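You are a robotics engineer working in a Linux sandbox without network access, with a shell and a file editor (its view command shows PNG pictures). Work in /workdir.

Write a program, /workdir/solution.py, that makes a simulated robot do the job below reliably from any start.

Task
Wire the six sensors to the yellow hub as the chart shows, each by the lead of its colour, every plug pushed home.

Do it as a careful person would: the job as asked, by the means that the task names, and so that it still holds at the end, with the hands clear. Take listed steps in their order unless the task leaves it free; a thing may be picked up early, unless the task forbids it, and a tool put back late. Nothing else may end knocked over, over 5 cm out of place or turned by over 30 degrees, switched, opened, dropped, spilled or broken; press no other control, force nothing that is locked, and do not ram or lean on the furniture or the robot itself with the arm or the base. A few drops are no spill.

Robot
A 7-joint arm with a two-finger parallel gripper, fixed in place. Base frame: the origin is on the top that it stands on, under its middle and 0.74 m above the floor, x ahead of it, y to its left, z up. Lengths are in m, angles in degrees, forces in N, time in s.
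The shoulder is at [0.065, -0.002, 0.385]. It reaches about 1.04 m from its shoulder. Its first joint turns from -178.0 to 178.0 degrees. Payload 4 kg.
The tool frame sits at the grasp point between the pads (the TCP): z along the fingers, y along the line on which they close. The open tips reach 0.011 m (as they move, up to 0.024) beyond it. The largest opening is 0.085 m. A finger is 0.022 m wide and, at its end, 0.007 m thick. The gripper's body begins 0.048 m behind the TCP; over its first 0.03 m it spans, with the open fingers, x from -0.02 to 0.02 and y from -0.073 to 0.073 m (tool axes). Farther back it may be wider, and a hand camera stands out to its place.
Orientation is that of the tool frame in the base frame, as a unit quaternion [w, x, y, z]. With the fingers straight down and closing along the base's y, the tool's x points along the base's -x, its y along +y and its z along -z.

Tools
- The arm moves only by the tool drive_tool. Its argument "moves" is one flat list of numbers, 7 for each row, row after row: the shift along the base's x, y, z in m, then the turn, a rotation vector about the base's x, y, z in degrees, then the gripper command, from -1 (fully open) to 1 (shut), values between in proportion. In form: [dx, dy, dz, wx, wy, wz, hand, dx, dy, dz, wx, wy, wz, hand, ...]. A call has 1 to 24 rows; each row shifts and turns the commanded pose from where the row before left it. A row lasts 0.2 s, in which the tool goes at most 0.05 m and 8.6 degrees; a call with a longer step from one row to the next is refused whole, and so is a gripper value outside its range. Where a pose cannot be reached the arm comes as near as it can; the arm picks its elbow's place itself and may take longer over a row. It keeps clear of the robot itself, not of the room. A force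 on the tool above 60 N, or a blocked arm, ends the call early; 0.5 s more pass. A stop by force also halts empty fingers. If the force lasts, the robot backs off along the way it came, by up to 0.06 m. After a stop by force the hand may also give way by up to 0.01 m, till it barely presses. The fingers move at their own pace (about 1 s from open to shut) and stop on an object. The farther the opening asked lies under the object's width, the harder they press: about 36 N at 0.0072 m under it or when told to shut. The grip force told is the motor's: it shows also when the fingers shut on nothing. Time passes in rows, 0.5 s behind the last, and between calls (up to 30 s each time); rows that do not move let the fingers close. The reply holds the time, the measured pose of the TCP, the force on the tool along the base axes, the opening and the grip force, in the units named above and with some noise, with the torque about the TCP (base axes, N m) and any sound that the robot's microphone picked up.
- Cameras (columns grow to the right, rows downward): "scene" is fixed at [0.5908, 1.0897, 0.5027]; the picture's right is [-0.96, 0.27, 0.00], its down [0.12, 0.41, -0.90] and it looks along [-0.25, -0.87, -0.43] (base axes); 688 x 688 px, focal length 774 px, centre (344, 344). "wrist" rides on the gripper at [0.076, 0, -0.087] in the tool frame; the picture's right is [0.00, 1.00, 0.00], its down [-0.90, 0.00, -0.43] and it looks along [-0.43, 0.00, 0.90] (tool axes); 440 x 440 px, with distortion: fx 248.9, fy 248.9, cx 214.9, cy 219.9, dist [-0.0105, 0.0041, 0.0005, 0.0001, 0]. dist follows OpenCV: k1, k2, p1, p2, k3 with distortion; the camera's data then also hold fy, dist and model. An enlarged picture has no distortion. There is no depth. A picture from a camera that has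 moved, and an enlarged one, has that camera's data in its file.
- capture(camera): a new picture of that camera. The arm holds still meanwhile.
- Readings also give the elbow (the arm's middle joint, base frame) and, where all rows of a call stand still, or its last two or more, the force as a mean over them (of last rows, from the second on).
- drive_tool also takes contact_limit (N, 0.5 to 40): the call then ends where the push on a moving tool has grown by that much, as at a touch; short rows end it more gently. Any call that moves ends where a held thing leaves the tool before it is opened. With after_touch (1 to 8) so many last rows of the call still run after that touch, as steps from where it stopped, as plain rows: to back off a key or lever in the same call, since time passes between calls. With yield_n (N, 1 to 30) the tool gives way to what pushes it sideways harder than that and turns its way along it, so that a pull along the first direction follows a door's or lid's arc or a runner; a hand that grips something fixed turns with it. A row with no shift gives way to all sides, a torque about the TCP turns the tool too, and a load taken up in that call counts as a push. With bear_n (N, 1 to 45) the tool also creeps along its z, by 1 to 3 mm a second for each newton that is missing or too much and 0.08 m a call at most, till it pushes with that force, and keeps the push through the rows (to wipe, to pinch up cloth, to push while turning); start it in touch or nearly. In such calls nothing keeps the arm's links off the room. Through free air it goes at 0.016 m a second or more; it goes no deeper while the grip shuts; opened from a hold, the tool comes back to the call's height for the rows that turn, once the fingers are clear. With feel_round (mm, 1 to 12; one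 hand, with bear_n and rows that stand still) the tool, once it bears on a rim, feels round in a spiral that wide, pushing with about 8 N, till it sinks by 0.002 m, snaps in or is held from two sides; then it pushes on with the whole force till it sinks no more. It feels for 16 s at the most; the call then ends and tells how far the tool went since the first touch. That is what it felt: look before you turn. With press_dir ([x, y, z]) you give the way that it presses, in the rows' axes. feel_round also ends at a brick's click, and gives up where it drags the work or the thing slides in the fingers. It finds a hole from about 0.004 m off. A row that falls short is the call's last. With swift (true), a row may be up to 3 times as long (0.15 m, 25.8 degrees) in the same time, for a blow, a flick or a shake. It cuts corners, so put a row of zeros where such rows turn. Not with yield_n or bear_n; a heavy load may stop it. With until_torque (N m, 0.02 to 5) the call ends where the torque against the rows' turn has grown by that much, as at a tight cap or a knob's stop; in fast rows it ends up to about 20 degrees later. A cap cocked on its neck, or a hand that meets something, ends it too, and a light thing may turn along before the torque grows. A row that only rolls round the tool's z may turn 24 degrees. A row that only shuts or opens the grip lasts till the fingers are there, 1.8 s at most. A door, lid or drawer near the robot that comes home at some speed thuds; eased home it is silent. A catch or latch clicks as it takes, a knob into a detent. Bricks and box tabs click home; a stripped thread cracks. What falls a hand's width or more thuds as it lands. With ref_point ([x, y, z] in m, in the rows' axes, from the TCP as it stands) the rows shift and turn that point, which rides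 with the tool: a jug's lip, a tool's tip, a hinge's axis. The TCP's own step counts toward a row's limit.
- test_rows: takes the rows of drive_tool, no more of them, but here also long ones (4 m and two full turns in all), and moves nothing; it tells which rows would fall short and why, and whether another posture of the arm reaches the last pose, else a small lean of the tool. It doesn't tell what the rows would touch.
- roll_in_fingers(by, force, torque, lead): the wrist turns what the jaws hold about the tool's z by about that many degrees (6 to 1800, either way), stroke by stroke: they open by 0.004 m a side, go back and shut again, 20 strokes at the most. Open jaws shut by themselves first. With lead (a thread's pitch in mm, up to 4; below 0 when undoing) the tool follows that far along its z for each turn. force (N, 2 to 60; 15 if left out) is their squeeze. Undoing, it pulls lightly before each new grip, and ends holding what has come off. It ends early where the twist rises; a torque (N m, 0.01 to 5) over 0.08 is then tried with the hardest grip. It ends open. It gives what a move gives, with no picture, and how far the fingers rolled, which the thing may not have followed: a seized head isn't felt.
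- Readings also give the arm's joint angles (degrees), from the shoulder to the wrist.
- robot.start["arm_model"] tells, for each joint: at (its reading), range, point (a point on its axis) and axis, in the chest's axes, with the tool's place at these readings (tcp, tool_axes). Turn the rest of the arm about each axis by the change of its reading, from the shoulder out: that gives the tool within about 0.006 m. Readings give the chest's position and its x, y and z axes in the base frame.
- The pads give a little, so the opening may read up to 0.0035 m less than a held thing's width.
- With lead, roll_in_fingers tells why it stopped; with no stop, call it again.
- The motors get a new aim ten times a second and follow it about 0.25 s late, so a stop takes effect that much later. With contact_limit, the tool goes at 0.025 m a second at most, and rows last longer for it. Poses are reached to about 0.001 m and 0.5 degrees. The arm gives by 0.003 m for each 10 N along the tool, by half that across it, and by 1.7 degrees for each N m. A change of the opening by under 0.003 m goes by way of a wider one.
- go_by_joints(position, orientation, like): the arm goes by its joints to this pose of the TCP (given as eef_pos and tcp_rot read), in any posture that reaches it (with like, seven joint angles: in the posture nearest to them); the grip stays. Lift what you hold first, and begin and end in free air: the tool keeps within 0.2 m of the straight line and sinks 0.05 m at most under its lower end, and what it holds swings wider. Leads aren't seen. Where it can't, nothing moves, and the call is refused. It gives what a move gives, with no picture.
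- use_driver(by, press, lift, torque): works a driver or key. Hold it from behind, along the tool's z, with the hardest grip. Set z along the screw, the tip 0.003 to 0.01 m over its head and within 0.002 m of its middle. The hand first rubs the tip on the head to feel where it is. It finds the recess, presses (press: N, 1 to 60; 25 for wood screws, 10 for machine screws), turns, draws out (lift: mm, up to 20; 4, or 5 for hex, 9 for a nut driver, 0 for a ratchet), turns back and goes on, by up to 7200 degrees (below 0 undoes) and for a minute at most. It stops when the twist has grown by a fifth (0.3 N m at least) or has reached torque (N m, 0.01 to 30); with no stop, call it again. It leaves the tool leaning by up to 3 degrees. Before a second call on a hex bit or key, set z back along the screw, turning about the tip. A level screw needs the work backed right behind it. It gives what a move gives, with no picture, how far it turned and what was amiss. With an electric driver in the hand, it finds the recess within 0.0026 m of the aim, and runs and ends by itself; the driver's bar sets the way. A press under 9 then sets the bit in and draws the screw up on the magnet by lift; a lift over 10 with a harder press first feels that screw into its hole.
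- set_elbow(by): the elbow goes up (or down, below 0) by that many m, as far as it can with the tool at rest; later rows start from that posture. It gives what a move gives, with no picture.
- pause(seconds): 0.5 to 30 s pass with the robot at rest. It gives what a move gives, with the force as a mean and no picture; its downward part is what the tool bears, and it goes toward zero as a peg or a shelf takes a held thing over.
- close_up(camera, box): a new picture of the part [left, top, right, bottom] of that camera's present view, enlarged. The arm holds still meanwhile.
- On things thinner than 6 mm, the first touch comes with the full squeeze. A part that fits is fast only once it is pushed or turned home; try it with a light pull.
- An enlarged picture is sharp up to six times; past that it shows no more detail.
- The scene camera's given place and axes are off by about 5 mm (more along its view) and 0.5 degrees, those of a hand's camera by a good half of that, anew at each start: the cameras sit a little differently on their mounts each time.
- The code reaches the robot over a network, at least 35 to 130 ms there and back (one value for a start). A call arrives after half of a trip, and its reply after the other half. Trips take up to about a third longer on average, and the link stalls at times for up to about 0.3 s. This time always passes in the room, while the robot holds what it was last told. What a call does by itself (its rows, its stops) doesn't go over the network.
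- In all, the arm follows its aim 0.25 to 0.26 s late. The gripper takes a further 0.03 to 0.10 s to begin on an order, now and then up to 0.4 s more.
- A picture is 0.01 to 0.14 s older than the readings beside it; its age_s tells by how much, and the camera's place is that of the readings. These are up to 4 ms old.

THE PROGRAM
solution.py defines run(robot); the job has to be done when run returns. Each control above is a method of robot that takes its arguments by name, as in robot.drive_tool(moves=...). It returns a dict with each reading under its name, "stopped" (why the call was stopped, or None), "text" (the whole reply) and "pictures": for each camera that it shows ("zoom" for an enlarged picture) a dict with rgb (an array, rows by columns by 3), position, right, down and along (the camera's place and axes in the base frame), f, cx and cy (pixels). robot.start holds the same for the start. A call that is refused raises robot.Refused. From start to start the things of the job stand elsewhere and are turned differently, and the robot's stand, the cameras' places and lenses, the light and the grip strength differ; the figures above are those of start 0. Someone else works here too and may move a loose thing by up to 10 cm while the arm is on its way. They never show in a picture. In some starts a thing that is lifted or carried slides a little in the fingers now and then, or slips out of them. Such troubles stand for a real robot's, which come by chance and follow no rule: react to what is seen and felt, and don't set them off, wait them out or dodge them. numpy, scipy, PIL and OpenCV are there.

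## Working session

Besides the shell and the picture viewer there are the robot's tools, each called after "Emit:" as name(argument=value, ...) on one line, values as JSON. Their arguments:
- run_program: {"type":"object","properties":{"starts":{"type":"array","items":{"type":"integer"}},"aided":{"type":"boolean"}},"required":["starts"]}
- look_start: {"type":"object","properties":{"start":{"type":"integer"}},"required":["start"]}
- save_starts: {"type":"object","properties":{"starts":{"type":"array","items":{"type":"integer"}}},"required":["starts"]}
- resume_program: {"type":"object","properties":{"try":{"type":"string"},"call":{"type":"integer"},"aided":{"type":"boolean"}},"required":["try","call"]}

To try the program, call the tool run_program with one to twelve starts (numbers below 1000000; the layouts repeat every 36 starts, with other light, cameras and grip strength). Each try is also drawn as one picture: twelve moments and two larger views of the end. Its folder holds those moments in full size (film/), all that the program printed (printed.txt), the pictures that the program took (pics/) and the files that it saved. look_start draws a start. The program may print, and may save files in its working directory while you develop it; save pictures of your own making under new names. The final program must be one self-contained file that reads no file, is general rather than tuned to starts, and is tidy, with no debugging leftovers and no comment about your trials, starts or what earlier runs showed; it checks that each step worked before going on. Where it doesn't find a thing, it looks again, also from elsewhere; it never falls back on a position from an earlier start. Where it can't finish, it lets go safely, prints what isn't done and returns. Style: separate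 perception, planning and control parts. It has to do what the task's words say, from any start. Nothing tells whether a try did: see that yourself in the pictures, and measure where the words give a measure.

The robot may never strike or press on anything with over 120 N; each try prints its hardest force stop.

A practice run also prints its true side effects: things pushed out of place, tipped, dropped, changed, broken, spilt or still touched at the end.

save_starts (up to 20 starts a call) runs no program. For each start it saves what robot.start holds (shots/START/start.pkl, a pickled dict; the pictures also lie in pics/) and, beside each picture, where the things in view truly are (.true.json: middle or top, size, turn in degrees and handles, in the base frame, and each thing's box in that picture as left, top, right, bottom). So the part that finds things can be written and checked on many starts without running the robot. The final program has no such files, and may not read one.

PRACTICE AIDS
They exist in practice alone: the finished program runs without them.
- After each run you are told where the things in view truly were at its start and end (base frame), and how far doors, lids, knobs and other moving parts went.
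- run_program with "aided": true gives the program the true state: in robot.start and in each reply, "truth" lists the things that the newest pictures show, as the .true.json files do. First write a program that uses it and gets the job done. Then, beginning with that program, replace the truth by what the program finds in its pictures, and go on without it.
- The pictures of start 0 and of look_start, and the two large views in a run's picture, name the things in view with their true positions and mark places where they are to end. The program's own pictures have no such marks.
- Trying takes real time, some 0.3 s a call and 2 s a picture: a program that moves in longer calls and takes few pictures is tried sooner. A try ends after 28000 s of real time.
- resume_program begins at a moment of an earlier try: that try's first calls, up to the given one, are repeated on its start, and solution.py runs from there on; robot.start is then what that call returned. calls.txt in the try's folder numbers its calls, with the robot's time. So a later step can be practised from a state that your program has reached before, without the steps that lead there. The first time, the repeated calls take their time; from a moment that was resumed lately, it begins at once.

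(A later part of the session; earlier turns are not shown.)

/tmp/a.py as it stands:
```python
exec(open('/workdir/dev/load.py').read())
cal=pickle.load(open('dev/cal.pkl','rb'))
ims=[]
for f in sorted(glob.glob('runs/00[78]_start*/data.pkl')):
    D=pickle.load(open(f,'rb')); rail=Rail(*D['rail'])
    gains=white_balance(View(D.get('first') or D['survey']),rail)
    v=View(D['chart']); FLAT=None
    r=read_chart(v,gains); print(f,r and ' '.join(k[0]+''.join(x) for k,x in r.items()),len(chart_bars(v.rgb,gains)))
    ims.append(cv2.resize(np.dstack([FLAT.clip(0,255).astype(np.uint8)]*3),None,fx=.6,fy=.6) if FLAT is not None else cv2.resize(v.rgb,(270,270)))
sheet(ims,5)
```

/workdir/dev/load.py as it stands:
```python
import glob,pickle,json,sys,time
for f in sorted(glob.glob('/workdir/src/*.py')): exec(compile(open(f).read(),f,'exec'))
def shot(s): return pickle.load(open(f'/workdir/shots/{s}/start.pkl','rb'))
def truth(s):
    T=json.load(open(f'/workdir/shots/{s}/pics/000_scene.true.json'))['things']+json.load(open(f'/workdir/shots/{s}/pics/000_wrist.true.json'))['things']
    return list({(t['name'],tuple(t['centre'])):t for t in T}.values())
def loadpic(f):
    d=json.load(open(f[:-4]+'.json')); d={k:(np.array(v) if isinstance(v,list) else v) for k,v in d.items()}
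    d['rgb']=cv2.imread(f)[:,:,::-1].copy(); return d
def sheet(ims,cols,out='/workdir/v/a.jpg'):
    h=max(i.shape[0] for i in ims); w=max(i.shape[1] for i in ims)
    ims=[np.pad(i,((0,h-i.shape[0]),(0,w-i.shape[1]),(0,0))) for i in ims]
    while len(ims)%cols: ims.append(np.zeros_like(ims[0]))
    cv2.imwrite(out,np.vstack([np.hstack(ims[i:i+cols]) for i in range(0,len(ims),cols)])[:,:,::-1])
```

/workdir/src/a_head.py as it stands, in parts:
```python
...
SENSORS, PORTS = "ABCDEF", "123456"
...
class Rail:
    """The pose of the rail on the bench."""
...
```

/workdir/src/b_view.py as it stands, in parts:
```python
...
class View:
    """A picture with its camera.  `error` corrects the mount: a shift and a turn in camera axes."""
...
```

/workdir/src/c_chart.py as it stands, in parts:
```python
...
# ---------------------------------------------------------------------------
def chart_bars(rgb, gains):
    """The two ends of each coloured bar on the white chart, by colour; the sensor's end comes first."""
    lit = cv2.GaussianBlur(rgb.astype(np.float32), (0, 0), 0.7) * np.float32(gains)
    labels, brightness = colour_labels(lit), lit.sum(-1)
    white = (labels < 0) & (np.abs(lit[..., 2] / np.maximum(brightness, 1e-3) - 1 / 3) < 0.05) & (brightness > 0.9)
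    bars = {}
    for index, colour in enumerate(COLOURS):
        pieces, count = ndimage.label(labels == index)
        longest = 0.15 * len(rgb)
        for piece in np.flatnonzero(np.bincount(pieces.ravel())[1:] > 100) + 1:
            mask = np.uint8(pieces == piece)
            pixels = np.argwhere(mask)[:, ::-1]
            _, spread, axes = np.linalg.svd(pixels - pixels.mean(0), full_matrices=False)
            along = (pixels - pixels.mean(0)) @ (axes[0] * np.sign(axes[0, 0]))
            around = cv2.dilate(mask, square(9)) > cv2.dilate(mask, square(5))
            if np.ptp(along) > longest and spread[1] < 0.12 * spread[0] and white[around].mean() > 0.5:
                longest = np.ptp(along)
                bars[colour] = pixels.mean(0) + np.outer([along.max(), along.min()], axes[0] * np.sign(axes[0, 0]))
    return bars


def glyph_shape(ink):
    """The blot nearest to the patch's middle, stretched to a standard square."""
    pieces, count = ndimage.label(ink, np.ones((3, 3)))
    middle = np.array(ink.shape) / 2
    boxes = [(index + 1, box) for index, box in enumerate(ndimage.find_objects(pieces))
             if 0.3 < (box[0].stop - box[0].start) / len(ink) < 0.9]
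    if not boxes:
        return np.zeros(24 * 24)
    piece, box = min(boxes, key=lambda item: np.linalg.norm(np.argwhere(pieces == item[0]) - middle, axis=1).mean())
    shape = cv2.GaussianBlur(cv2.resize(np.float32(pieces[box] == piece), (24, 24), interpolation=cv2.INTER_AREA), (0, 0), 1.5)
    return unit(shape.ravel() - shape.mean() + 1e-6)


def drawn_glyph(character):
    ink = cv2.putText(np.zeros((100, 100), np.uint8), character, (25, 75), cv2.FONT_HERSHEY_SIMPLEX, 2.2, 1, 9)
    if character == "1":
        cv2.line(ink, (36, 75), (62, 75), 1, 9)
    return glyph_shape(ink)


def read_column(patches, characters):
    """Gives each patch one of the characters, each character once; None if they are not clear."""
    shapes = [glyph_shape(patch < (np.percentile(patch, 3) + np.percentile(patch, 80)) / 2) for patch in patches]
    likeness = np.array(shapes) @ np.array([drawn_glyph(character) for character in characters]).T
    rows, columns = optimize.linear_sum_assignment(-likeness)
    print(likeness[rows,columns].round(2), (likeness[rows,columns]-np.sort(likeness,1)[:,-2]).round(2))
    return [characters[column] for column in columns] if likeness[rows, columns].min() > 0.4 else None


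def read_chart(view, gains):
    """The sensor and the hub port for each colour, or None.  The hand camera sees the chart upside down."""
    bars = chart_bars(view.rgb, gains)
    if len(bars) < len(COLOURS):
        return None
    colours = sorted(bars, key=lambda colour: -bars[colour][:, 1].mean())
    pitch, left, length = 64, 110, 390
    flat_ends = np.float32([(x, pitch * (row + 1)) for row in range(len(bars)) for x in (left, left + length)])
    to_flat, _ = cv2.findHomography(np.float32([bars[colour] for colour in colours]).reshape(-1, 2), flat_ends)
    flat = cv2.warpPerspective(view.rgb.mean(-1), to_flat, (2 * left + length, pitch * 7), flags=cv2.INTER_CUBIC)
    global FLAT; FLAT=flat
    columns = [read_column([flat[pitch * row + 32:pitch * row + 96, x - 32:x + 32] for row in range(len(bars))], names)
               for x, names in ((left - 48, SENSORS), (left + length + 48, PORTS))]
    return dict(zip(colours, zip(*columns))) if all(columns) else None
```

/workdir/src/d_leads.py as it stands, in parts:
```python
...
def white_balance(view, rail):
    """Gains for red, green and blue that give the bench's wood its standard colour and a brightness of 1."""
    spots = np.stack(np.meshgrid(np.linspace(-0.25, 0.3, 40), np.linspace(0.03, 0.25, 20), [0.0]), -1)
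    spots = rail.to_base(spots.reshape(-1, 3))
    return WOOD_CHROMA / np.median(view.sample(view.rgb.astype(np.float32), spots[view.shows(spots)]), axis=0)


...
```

View /workdir/v/a.jpg

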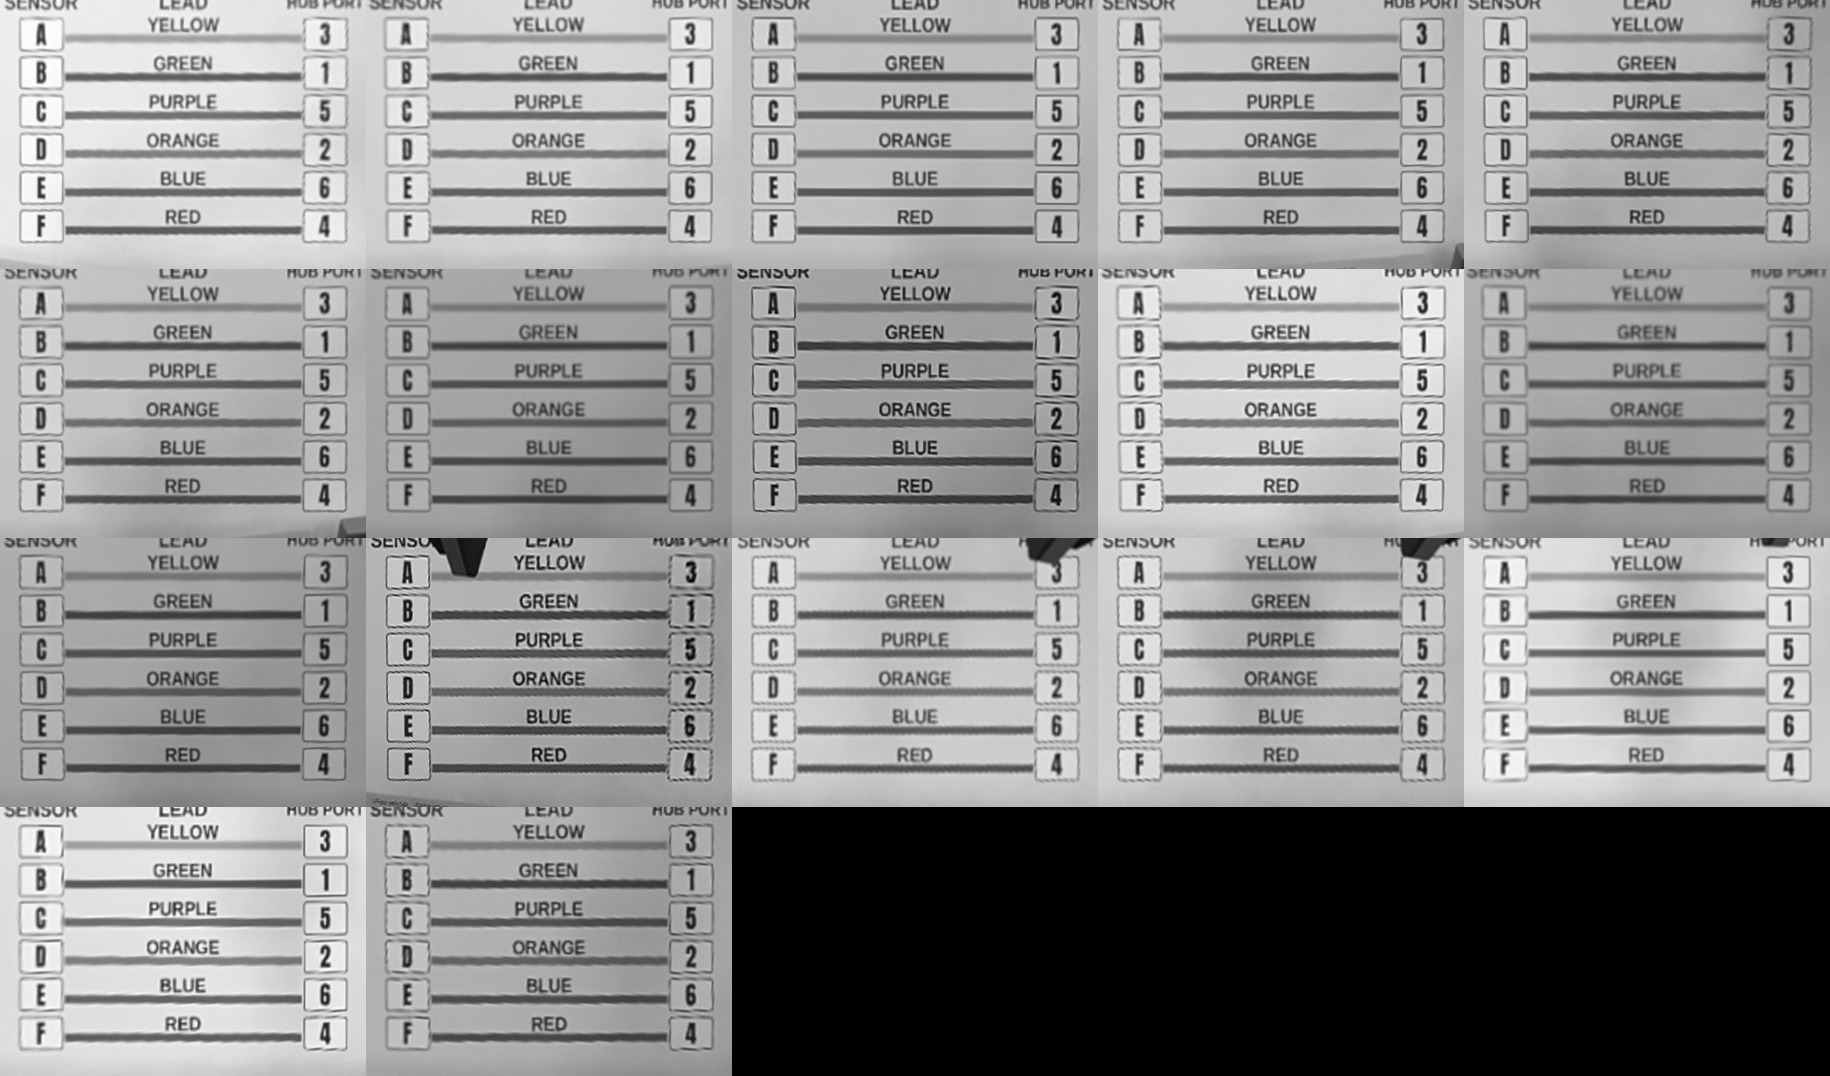

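```bash
cd /workdir && python3 - <<'E'
p='/workdir/src/c_chart.py'; s=open(p).read()
a=s.index('def glyph_shape'); b=s.index('def read_chart')
s=s[:a]+'''def drawn_glyph(character):
    """The character in a narrow bold type, dark on white, in the size that it has on the flattened chart."""
    ink = cv2.putText(np.zeros((120, 120), np.uint8), character, (25, 95), cv2.FONT_HERSHEY_SIMPLEX, 3.2, 1, 15)
    left, top, width, height = cv2.boundingRect(ink)
    glyph = cv2.resize(np.float32(ink[top:top + height, left:left + width]), (13 if character == "1" else 19, 34),
                       interpolation=cv2.INTER_AREA)
    return 1 - cv2.GaussianBlur(np.pad(glyph, ((3, 3), ((27 - glyph.shape[1]) // 2,) * 2)), (0, 0), 1.5)


def read_column(patches, characters):
    """Gives each patch one of the characters, each character once; None if they are not clear."""
    glyphs = [drawn_glyph(character) for character in characters]
    likeness = np.array([[cv2.matchTemplate(patch, glyph, cv2.TM_CCOEFF_NORMED).max() for glyph in glyphs]
                         for patch in patches])
    rows, columns = optimize.linear_sum_assignment(-likeness)
    print(likeness[rows,columns].round(2), (likeness[rows,columns]-np.sort(likeness,1)[:,-2]).round(2))
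    return [characters[column] for column in columns] if likeness[rows, columns].min() > 0.6 else None


'''+s[b:]
s=s.replace("view.rgb.mean(-1), to_flat","np.float32(view.rgb.mean(-1)), to_flat").replace("flat[pitch * row + 32:pitch * row + 96, x - 32:x + 32]","flat[pitch * row + 32:pitch * row + 86, x - 24:x + 24]").replace("left - 48","left - 41").replace("length + 48","length + 41")
open(p,'w').write(s)
E
python3 /tmp/a.py | cut -c1-90
```

```text
[0.81 0.82 0.84 0.79 0.85 0.87] [0.11 0.06 0.05 0.   0.08 0.11]
[0.89 0.95 0.92 0.94 0.89 0.8 ] [0.07 0.25 0.07 0.3  0.1  0.02]
runs/007_start0/data.pkl yA3 gB1 pC5 oD2 bE6 rF4 6
[0.8  0.78 0.83 0.78 0.84 0.88] [0.1  0.04 0.06 0.   0.06 0.1 ]
[0.87 0.94 0.92 0.94 0.9  0.82] [0.04 0.24 0.12 0.3  0.08 0.04]
runs/007_start1/data.pkl yA3 gB1 pC5 oD2 bE6 rF4 6
[0.78 0.83 0.85 0.79 0.84 0.88] [0.1  0.06 0.06 0.   0.06 0.12]
[0.88 0.92 0.89 0.95 0.9  0.8 ] [0.06 0.23 0.08 0.32 0.09 0.01]
runs/007_start12/data.pkl yA3 gB1 pC5 oD2 bE6 rF4 6
[0.8  0.83 0.83 0.78 0.85 0.87] [0.14 0.06 0.05 0.   0.09 0.12]
[0.9  0.94 0.91 0.95 0.9  0.8 ] [0.08 0.25 0.09 0.3  0.08 0.03]
runs/007_start14/data.pkl yA3 gB1 pC5 oD2 bE6 rF4 6
[0.74 0.79 0.84 0.81 0.86 0.89] [0.07 0.02 0.05 0.   0.09 0.12]
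[0.89 0.94 0.91 0.94 0.9  0.8 ] [0.09 0.23 0.08 0.3  0.08 0.02]
runs/007_start15/data.pkl yA3 gB1 pC5 oD2 bE6 rF4 6
[0.82 0.83 0.85 0.78 0.85 0.88] [0.16 0.06 0.06 0.   0.09 0.14]
[0.88 0.95 0.9  0.95 0.89 0.79] [0.06 0.23 0.1  0.31 0.08 0.03]
runs/007_start17/data.pkl yA3 gB1 pC5 oD2 bE6 rF4 6
[0.78 0.82 0.84 0.8  0.83 0.89] [0.09 0.04 0.07 0.   0.09 0.12]
[0.88 0.93 0.92 0.94 0.9  0.81] [0.06 0.21 0.09 0.27 0.07 0.03]
runs/007_start19/data.pkl yA3 gB1 pC5 oD2 bE6 rF4 6
[0.75 0.78 0.81 0.76 0.85 0.86] [0.08 0.05 0.04 0.   0.1  0.1 ]
[0.87 0.92 0.9  0.93 0.89 0.77] [0.07 0.23 0.11 0.33 0.08 0.  ]
runs/007_start24/data.pkl yA3 gB1 pC5 oD2 bE6 rF4 6
[0.76 0.82 0.87 0.82 0.85 0.88] [0.08 0.05 0.06 0.   0.1  0.12]
[0.9  0.93 0.92 0.94 0.88 0.81] [0.11 0.24 0.09 0.33 0.08 0.05]
runs/007_start29/data.pkl yA3 gB1 pC5 oD2 bE6 rF4 6
[0.78 0.81 0.82 0.78 0.84 0.89] [0.09 0.05 0.05 0.   0.09 0.14]
[0.89 0.95 0.92 0.95 0.91 0.85] [0.07 0.23 0.09 0.25 0.08 0.07]
runs/007_start33/data.pkl yA3 gB1 pC5 oD2 bE6 rF4 6
[0.74 0.79 0.83 0.8  0.85 0.87] [0.05 0.01 0.04 0.   0.07 0.1 ]
[0.89 0.93 0.91 0.95 0.9  0.81] [0.09 0.25 0.08 0.29 0.08 0.03]
runs/007_start4/data.pkl yA3 gB1 pC5 oD2 bE6 rF4 6
[0.73 0.76 0.79 0.77 0.84 0.85] [0.07 0.05 0.03 0.   0.08 0.1 ]
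[0.9  0.91 0.9  0.93 0.88 0.77] [0.11 0.23 0.1  0.29 0.06 0.01]
runs/007_start7/data.pkl yA3 gB1 pC5 oD2 bE6 rF4 6
[0.77 0.81 0.85 0.81 0.84 0.87] [0.07 0.04 0.05 0.   0.06 0.12]
[0.76 0.95 0.9  0.95 0.92 0.87] [0.07 0.25 0.07 0.26 0.08 0.09]
runs/008_start0/data.pkl yA3 gB1 pC5 oD2 bE6 rF4 6
[0.78 0.8  0.84 0.78 0.85 0.88] [0.11 0.06 0.05 0.   0.07 0.13]
[0.89 0.95 0.9  0.94 0.89 0.8 ] [0.14 0.27 0.08 0.3  0.06 0.03]
runs/008_start15/data.pkl yA3 gB1 pC5 oD2 bE6 rF4 6
[0.81 0.84 0.84 0.75 0.85 0.89] [0.14 0.06 0.07 0.   0.03 0.13]
[0.89 0.94 0.93 0.94 0.92 0.82] [0.07 0.24 0.08 0.29 0.09 0.04]
runs/008_start18/data.pkl yA3 gB1 pC5 oD2 bE6 rF4 6
[0.79 0.81 0.86 0.77 0.86 0.87] [0.09 0.07 0.06 0.   0.09 0.14]
[0.87 0.93 0.89 0.94 0.89 0.78] [0.06 0.24 0.07 0.31 0.06 0.  ]
runs/008_start29/data.pkl yA3 gB1 pC5 oD2 bE6 rF4 6
[0.77 0.81 0.86 0.77 0.86 0.9 ] [0.12 0.02 0.06 0.   0.05 0.14]
[0.88 0.94 0.92 0.95 0.9  0.83] [0.06 0.27 0.08 0.31 0.08 0.03]
runs/008_start34/data.pkl yA3 gB1 pC5 oD2 bE6 rF4 6
```

```bash
cd /workdir && python3 - <<'E'
p='/workdir/src/c_chart.py'; s=open(p).read()
a=s.index('def drawn_glyph'); b=s.index('def read_column')
s=s[:a]+'''def drawn_glyph(character):
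    """The character, dark on white, in the size that it has on the flattened chart."""
    rows = [line.split()[(SENSORS + PORTS).index(character)] for line in TYPEFACE.strip().splitlines()]
    ink = cv2.resize(np.float32([[dot == "#" for dot in row] for row in rows]), (19, 34), interpolation=cv2.INTER_AREA)
    return 1 - cv2.GaussianBlur(np.pad(ink, ((3, 3), (4, 4))), (0, 0), 1.5)


'''+s[b:]
s=s.replace('''def chart_bars''','''TYPEFACE = """
..###..  ######.  .#####.  ######.  #######  #######  ...##..  .#####.  .#####.  ...###.  ######.  .#####.
..###..  ##..###  ###.###  ##..###  ###....  ###....  .####..  ##..###  ##..###  ..####.  ##.....  ###.###
.#####.  ##...##  ##...##  ##...##  ###....  ###....  .####..  ##...##  ##...##  ..####.  ##.....  ##.....
.##.##.  ##..###  ##.....  ##...##  ###....  ###....  ...##..  ....###  ....###  .##.##.  ######.  ##.....
.##.##.  ######.  ##.....  ##...##  ######.  ######.  ...##..  ...###.  ..####.  .##.##.  ##..###  ######.
.##.##.  ##..###  ##.....  ##...##  ###....  ######.  ...##..  ..###..  ....###  ##..##.  .....##  ###.###
.##.##.  ##...##  ##.....  ##...##  ###....  ###....  ...##..  .###...  .....##  ##..##.  .....##  ##...##
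#######  ##...##  ##...##  ##...##  ###....  ###....  ...##..  ###....  ##...##  #######  ##...##  ##...##
##...##  ##..###  ###.###  ##..###  ###....  ###....  ...##..  ###....  ##..###  ....##.  ##..###  ###.###
##...##  ######.  .#####.  ######.  #######  ###....  ...##..  #######  .#####.  ....##.  .#####.  .#####.
"""


def chart_bars''')
open(p,'w').write(s)
E
python3 /tmp/a.py | cut -c1-90 | tail -18; sed -i '/print(likeness/d;/global FLAT/d' src/c_chart.py
```

```text
[0.86 0.71 0.72 0.68 0.85 0.86] [ 0.24  0.    0.07 -0.02  0.06  0.03]
[0.83 0.94 0.76 0.81 0.85 0.92] [0.11 0.22 0.01 0.18 0.17 0.17]
runs/007_start7/data.pkl yA3 gB1 pC5 oD2 bE6 rF4 6
[0.89 0.71 0.75 0.67 0.9  0.89] [ 0.2   0.    0.05 -0.08  0.05  0.03]
[0.66 0.96 0.75 0.81 0.85 0.93] [0.01 0.22 0.01 0.14 0.12 0.16]
runs/008_start0/data.pkl yA3 gB1 pC5 oD2 bE6 rF4 6
[0.9  0.71 0.74 0.65 0.89 0.89] [ 0.23  0.    0.05 -0.09  0.05  0.04]
[0.81 0.98 0.75 0.83 0.83 0.95] [0.11 0.24 0.   0.19 0.1  0.19]
runs/008_start15/data.pkl yA3 gB1 pC5 oD2 bE6 rF4 6
[0.89 0.73 0.72 0.58 0.88 0.93] [ 0.17  0.    0.04 -0.11  0.03  0.05]
[0.82 0.97 0.77 0.86 0.86 0.95] [0.06 0.22 0.   0.23 0.13 0.17]
runs/008_start18/data.pkl None 6
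[0.88 0.71 0.75 0.63 0.88 0.9 ] [ 0.14  0.    0.05 -0.1   0.05  0.04]
[0.83 0.95 0.74 0.84 0.86 0.94] [0.12 0.22 0.   0.22 0.16 0.16]
runs/008_start29/data.pkl yA3 gB1 pC5 oD2 bE6 rF4 6
[0.88 0.69 0.77 0.64 0.89 0.9 ] [ 0.19 -0.03  0.11 -0.09  0.03  0.05]
[0.82 0.97 0.76 0.85 0.86 0.95] [0.11 0.24 0.   0.22 0.16 0.17]
runs/008_start34/data.pkl yA3 gB1 pC5 oD2 bE6 rF4 6
```

```bash
cd /workdir && cat > /tmp/b.py <<'E'
exec(open('/workdir/dev/load.py').read())
acc={}
def read_column(patches,chars):
    names='ABCDEF' if chars==SENSORS else '315264'
    for p,c in zip(patches,names):
        g=drawn_glyph(c); m=cv2.matchTemplate(p,g,cv2.TM_CCOEFF_NORMED); y,x=np.unravel_index(m.argmax(),m.shape)
        q=p[y:y+40,x:x+27]; acc.setdefault(c,[]).append((q-q.min())/np.ptp(q))
for f in sorted(glob.glob('runs/007_start*/data.pkl')):
    D=pickle.load(open(f,'rb')); rail=Rail(*D['rail'])
    read_chart(View(D['chart']),white_balance(View(D.get('first') or D['survey']),rail))
M=[np.mean(acc[c],0) for c in SENSORS+PORTS]
for c,m in zip(SENSORS+PORTS,M): print(c,cv2.boundingRect(np.uint8(m<0.5)),end=' ')
print()
G=[cv2.resize(m[3:37,5:22],(7,12),interpolation=cv2.INTER_AREA) for m in M]
for r in range(12): print('  '.join(''.join('#' if x<0.42 else '.' for x in g[r]) for g in G))
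E
python3 /tmp/b.py
```

```text
A (6, 1, 15, 36) B (6, 2, 15, 36) C (5, 2, 15, 36) D (6, 2, 15, 36) E (5, 2, 13, 36) F (5, 3, 12, 35) 1 (8, 3, 10, 36) 2 (5, 1, 16, 36) 3 (6, 2, 16, 36) 4 (5, 2, 17, 35) 5 (5, 2, 16, 36) 6 (5, 2, 16, 35) 
..###..  .####..  .####..  .#####.  #####..  #####..  ...##..  .#####.  ..####.  ..####.  .#####.  .#####.
.#####.  ######.  ######.  ######.  ####...  #####..  ..###..  ######.  .######  ..####.  .#####.  .#####.
.#####.  ###.##.  ######.  ###.##.  ##.....  ###....  ..###..  ##..##.  .##.###  ..####.  .##....  ###.##.
.#####.  ###.##.  ##..##.  .##.##.  ##.....  ##.....  ...##..  ##..##.  ....###  ..####.  .###...  ##.....
.#####.  ######.  ##.....  .##.##.  ###....  ####...  ...##..  ....##.  ....###  .##.##.  ######.  ###....
.##.##.  ######.  ##.....  .##.##.  #####..  #####..  ...##..  ...###.  ...###.  .##.##.  .#####.  ######.
.##.##.  ######.  ##.....  ###.##.  ####...  ####...  ...##..  ...##..  ....###  .#..##.  ....###  ######.
.##.##.  ##..##.  ##..##.  ###.##.  ##.....  ##.....  ...##..  ..##...  ....###  ##..##.  ....###  ##..##.
.#####.  ##..##.  ##..##.  .##.##.  ##.....  ##.....  ...##..  .##....  .##..##  #######  ##..###  ##..##.
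.#####.  ###.##.  ###.##.  .##.##.  ##.....  ##.....  ...##..  ###....  .##.###  #######  ###.##.  ###.##.
###.###  ######.  ######.  .#####.  #####..  ##.....  ...##..  ######.  .######  ....##.  ######.  .#####.
.#...#.  .####..  .####..  .#####.  #####..  ##.....  ...##..  ######.  .#####.  ....##.  .#####.  .####..
```

```bash
cd /workdir && python3 - <<'E'
p='/workdir/src/c_chart.py'; s=open(p).read()
a=s.index('TYPEFACE = '); b=s.index('def chart_bars')
s=s[:a]+'''TYPEFACE = """
.####.  #####.  .####.  #####.  #####.  #####.  ..##..  .####.  .####.  ..###.  ######  .####.
.####.  ##.###  ######  ######  #####.  #####.  .###..  ######  ######  ..###.  ######  ######
.####.  ##..##  ##..##  ##..##  ##....  ##....  .###..  ##..##  ##..##  .####.  ##....  ##..##
.####.  ##..##  ##..##  ##..##  ##....  ##....  ..##..  ##..##  ....##  .####.  ##....  ##....
.####.  #####.  ##....  ##..##  ##....  ####..  ..##..  ....##  ...###  .#.##.  ######  ##....
.#..#.  #####.  ##....  ##..##  #####.  #####.  ..##..  ...##.  ..###.  ##.##.  ##.###  ######
##..##  ##..##  ##....  ##..##  ####..  ##....  ..##..  ..###.  ....##  ##.##.  ....##  ##..##
##..##  ##..##  ##..##  ##..##  ##....  ##....  ..##..  ..##..  ....##  ##.##.  ....##  ##..##
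######  ##..##  ##..##  ##..##  ##....  ##....  ..##..  .##...  ##..##  ######  ##..##  ##..##
######  ##..##  ##..##  ##..##  ##....  ##....  ..##..  ###...  ##..##  ######  ##..##  ##..##
##..##  ######  ######  ######  #####.  ##....  ..##..  ######  ######  ...##.  ######  ######
##..##  #####.  .####.  #####.  #####.  ##....  ..##..  ######  .####.  ...##.  .####.  .####.
"""


'''+s[b:]
s=s.replace('(19, 34), interpolation','(16, 36), interpolation').replace("((3, 3), (4, 4))","4").replace("flat[pitch * row + 32:pitch * row + 86,","flat[pitch * row + 30:pitch * row + 88,")
open(p,'w').write(s)
open('/tmp/a2.py','w').write(open('/tmp/a.py').read().replace("cal=pickle","""exec(open('/workdir/src/c_chart.py').read().replace("    return [characters[c","    print(likeness[rows,columns].round(2), (likeness[rows,columns]-np.sort(likeness,1)[:,-2]).round(2))\\n    return [characters[c"))
cal=pickle""",1))
E
python3 /tmp/a2.py | cut -c1-90 | tail -18;  python3 /tmp/a2.py | grep -c "yA3 gB1 pC5 oD2 bE6 rF4"
```

```text
[0.93 0.95 0.93 0.96 0.96 0.97] [0.16 0.07 0.06 0.04 0.11 0.1 ]
[0.95 0.97 0.93 0.95 0.94 0.95] [0.18 0.22 0.09 0.22 0.13 0.22]
runs/007_start7/data.pkl yA3 gB1 pC5 oD2 bE6 rF4 6
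[0.94 0.93 0.92 0.95 0.97 0.98] [0.18 0.07 0.06 0.04 0.09 0.12]
[0.75 0.98 0.93 0.95 0.93 0.97] [0.13 0.22 0.09 0.19 0.12 0.21]
runs/008_start0/data.pkl yA3 gB1 pC5 oD2 bE6 rF4 6
[0.95 0.94 0.92 0.94 0.97 0.97] [0.18 0.07 0.07 0.03 0.1  0.11]
[0.88 0.97 0.94 0.96 0.93 0.95] [0.2  0.22 0.07 0.22 0.11 0.21]
runs/008_start15/data.pkl yA3 gB1 pC5 oD2 bE6 rF4 6
[0.95 0.93 0.88 0.88 0.96 0.96] [0.23 0.08 0.09 0.01 0.06 0.1 ]
[0.95 0.98 0.94 0.95 0.94 0.97] [0.17 0.22 0.06 0.23 0.13 0.21]
runs/008_start18/data.pkl yA3 gB1 pC5 oD2 bE6 rF4 6
[0.93 0.92 0.91 0.91 0.97 0.96] [0.2  0.07 0.06 0.02 0.11 0.11]
[0.95 0.98 0.93 0.96 0.96 0.96] [0.17 0.22 0.08 0.22 0.12 0.22]
runs/008_start29/data.pkl yA3 gB1 pC5 oD2 bE6 rF4 6
[0.94 0.92 0.93 0.93 0.97 0.97] [0.2  0.08 0.08 0.01 0.08 0.1 ]
[0.96 0.97 0.94 0.97 0.93 0.97] [0.17 0.23 0.06 0.21 0.11 0.22]
runs/008_start34/data.pkl yA3 gB1 pC5 oD2 bE6 rF4 6
17
```

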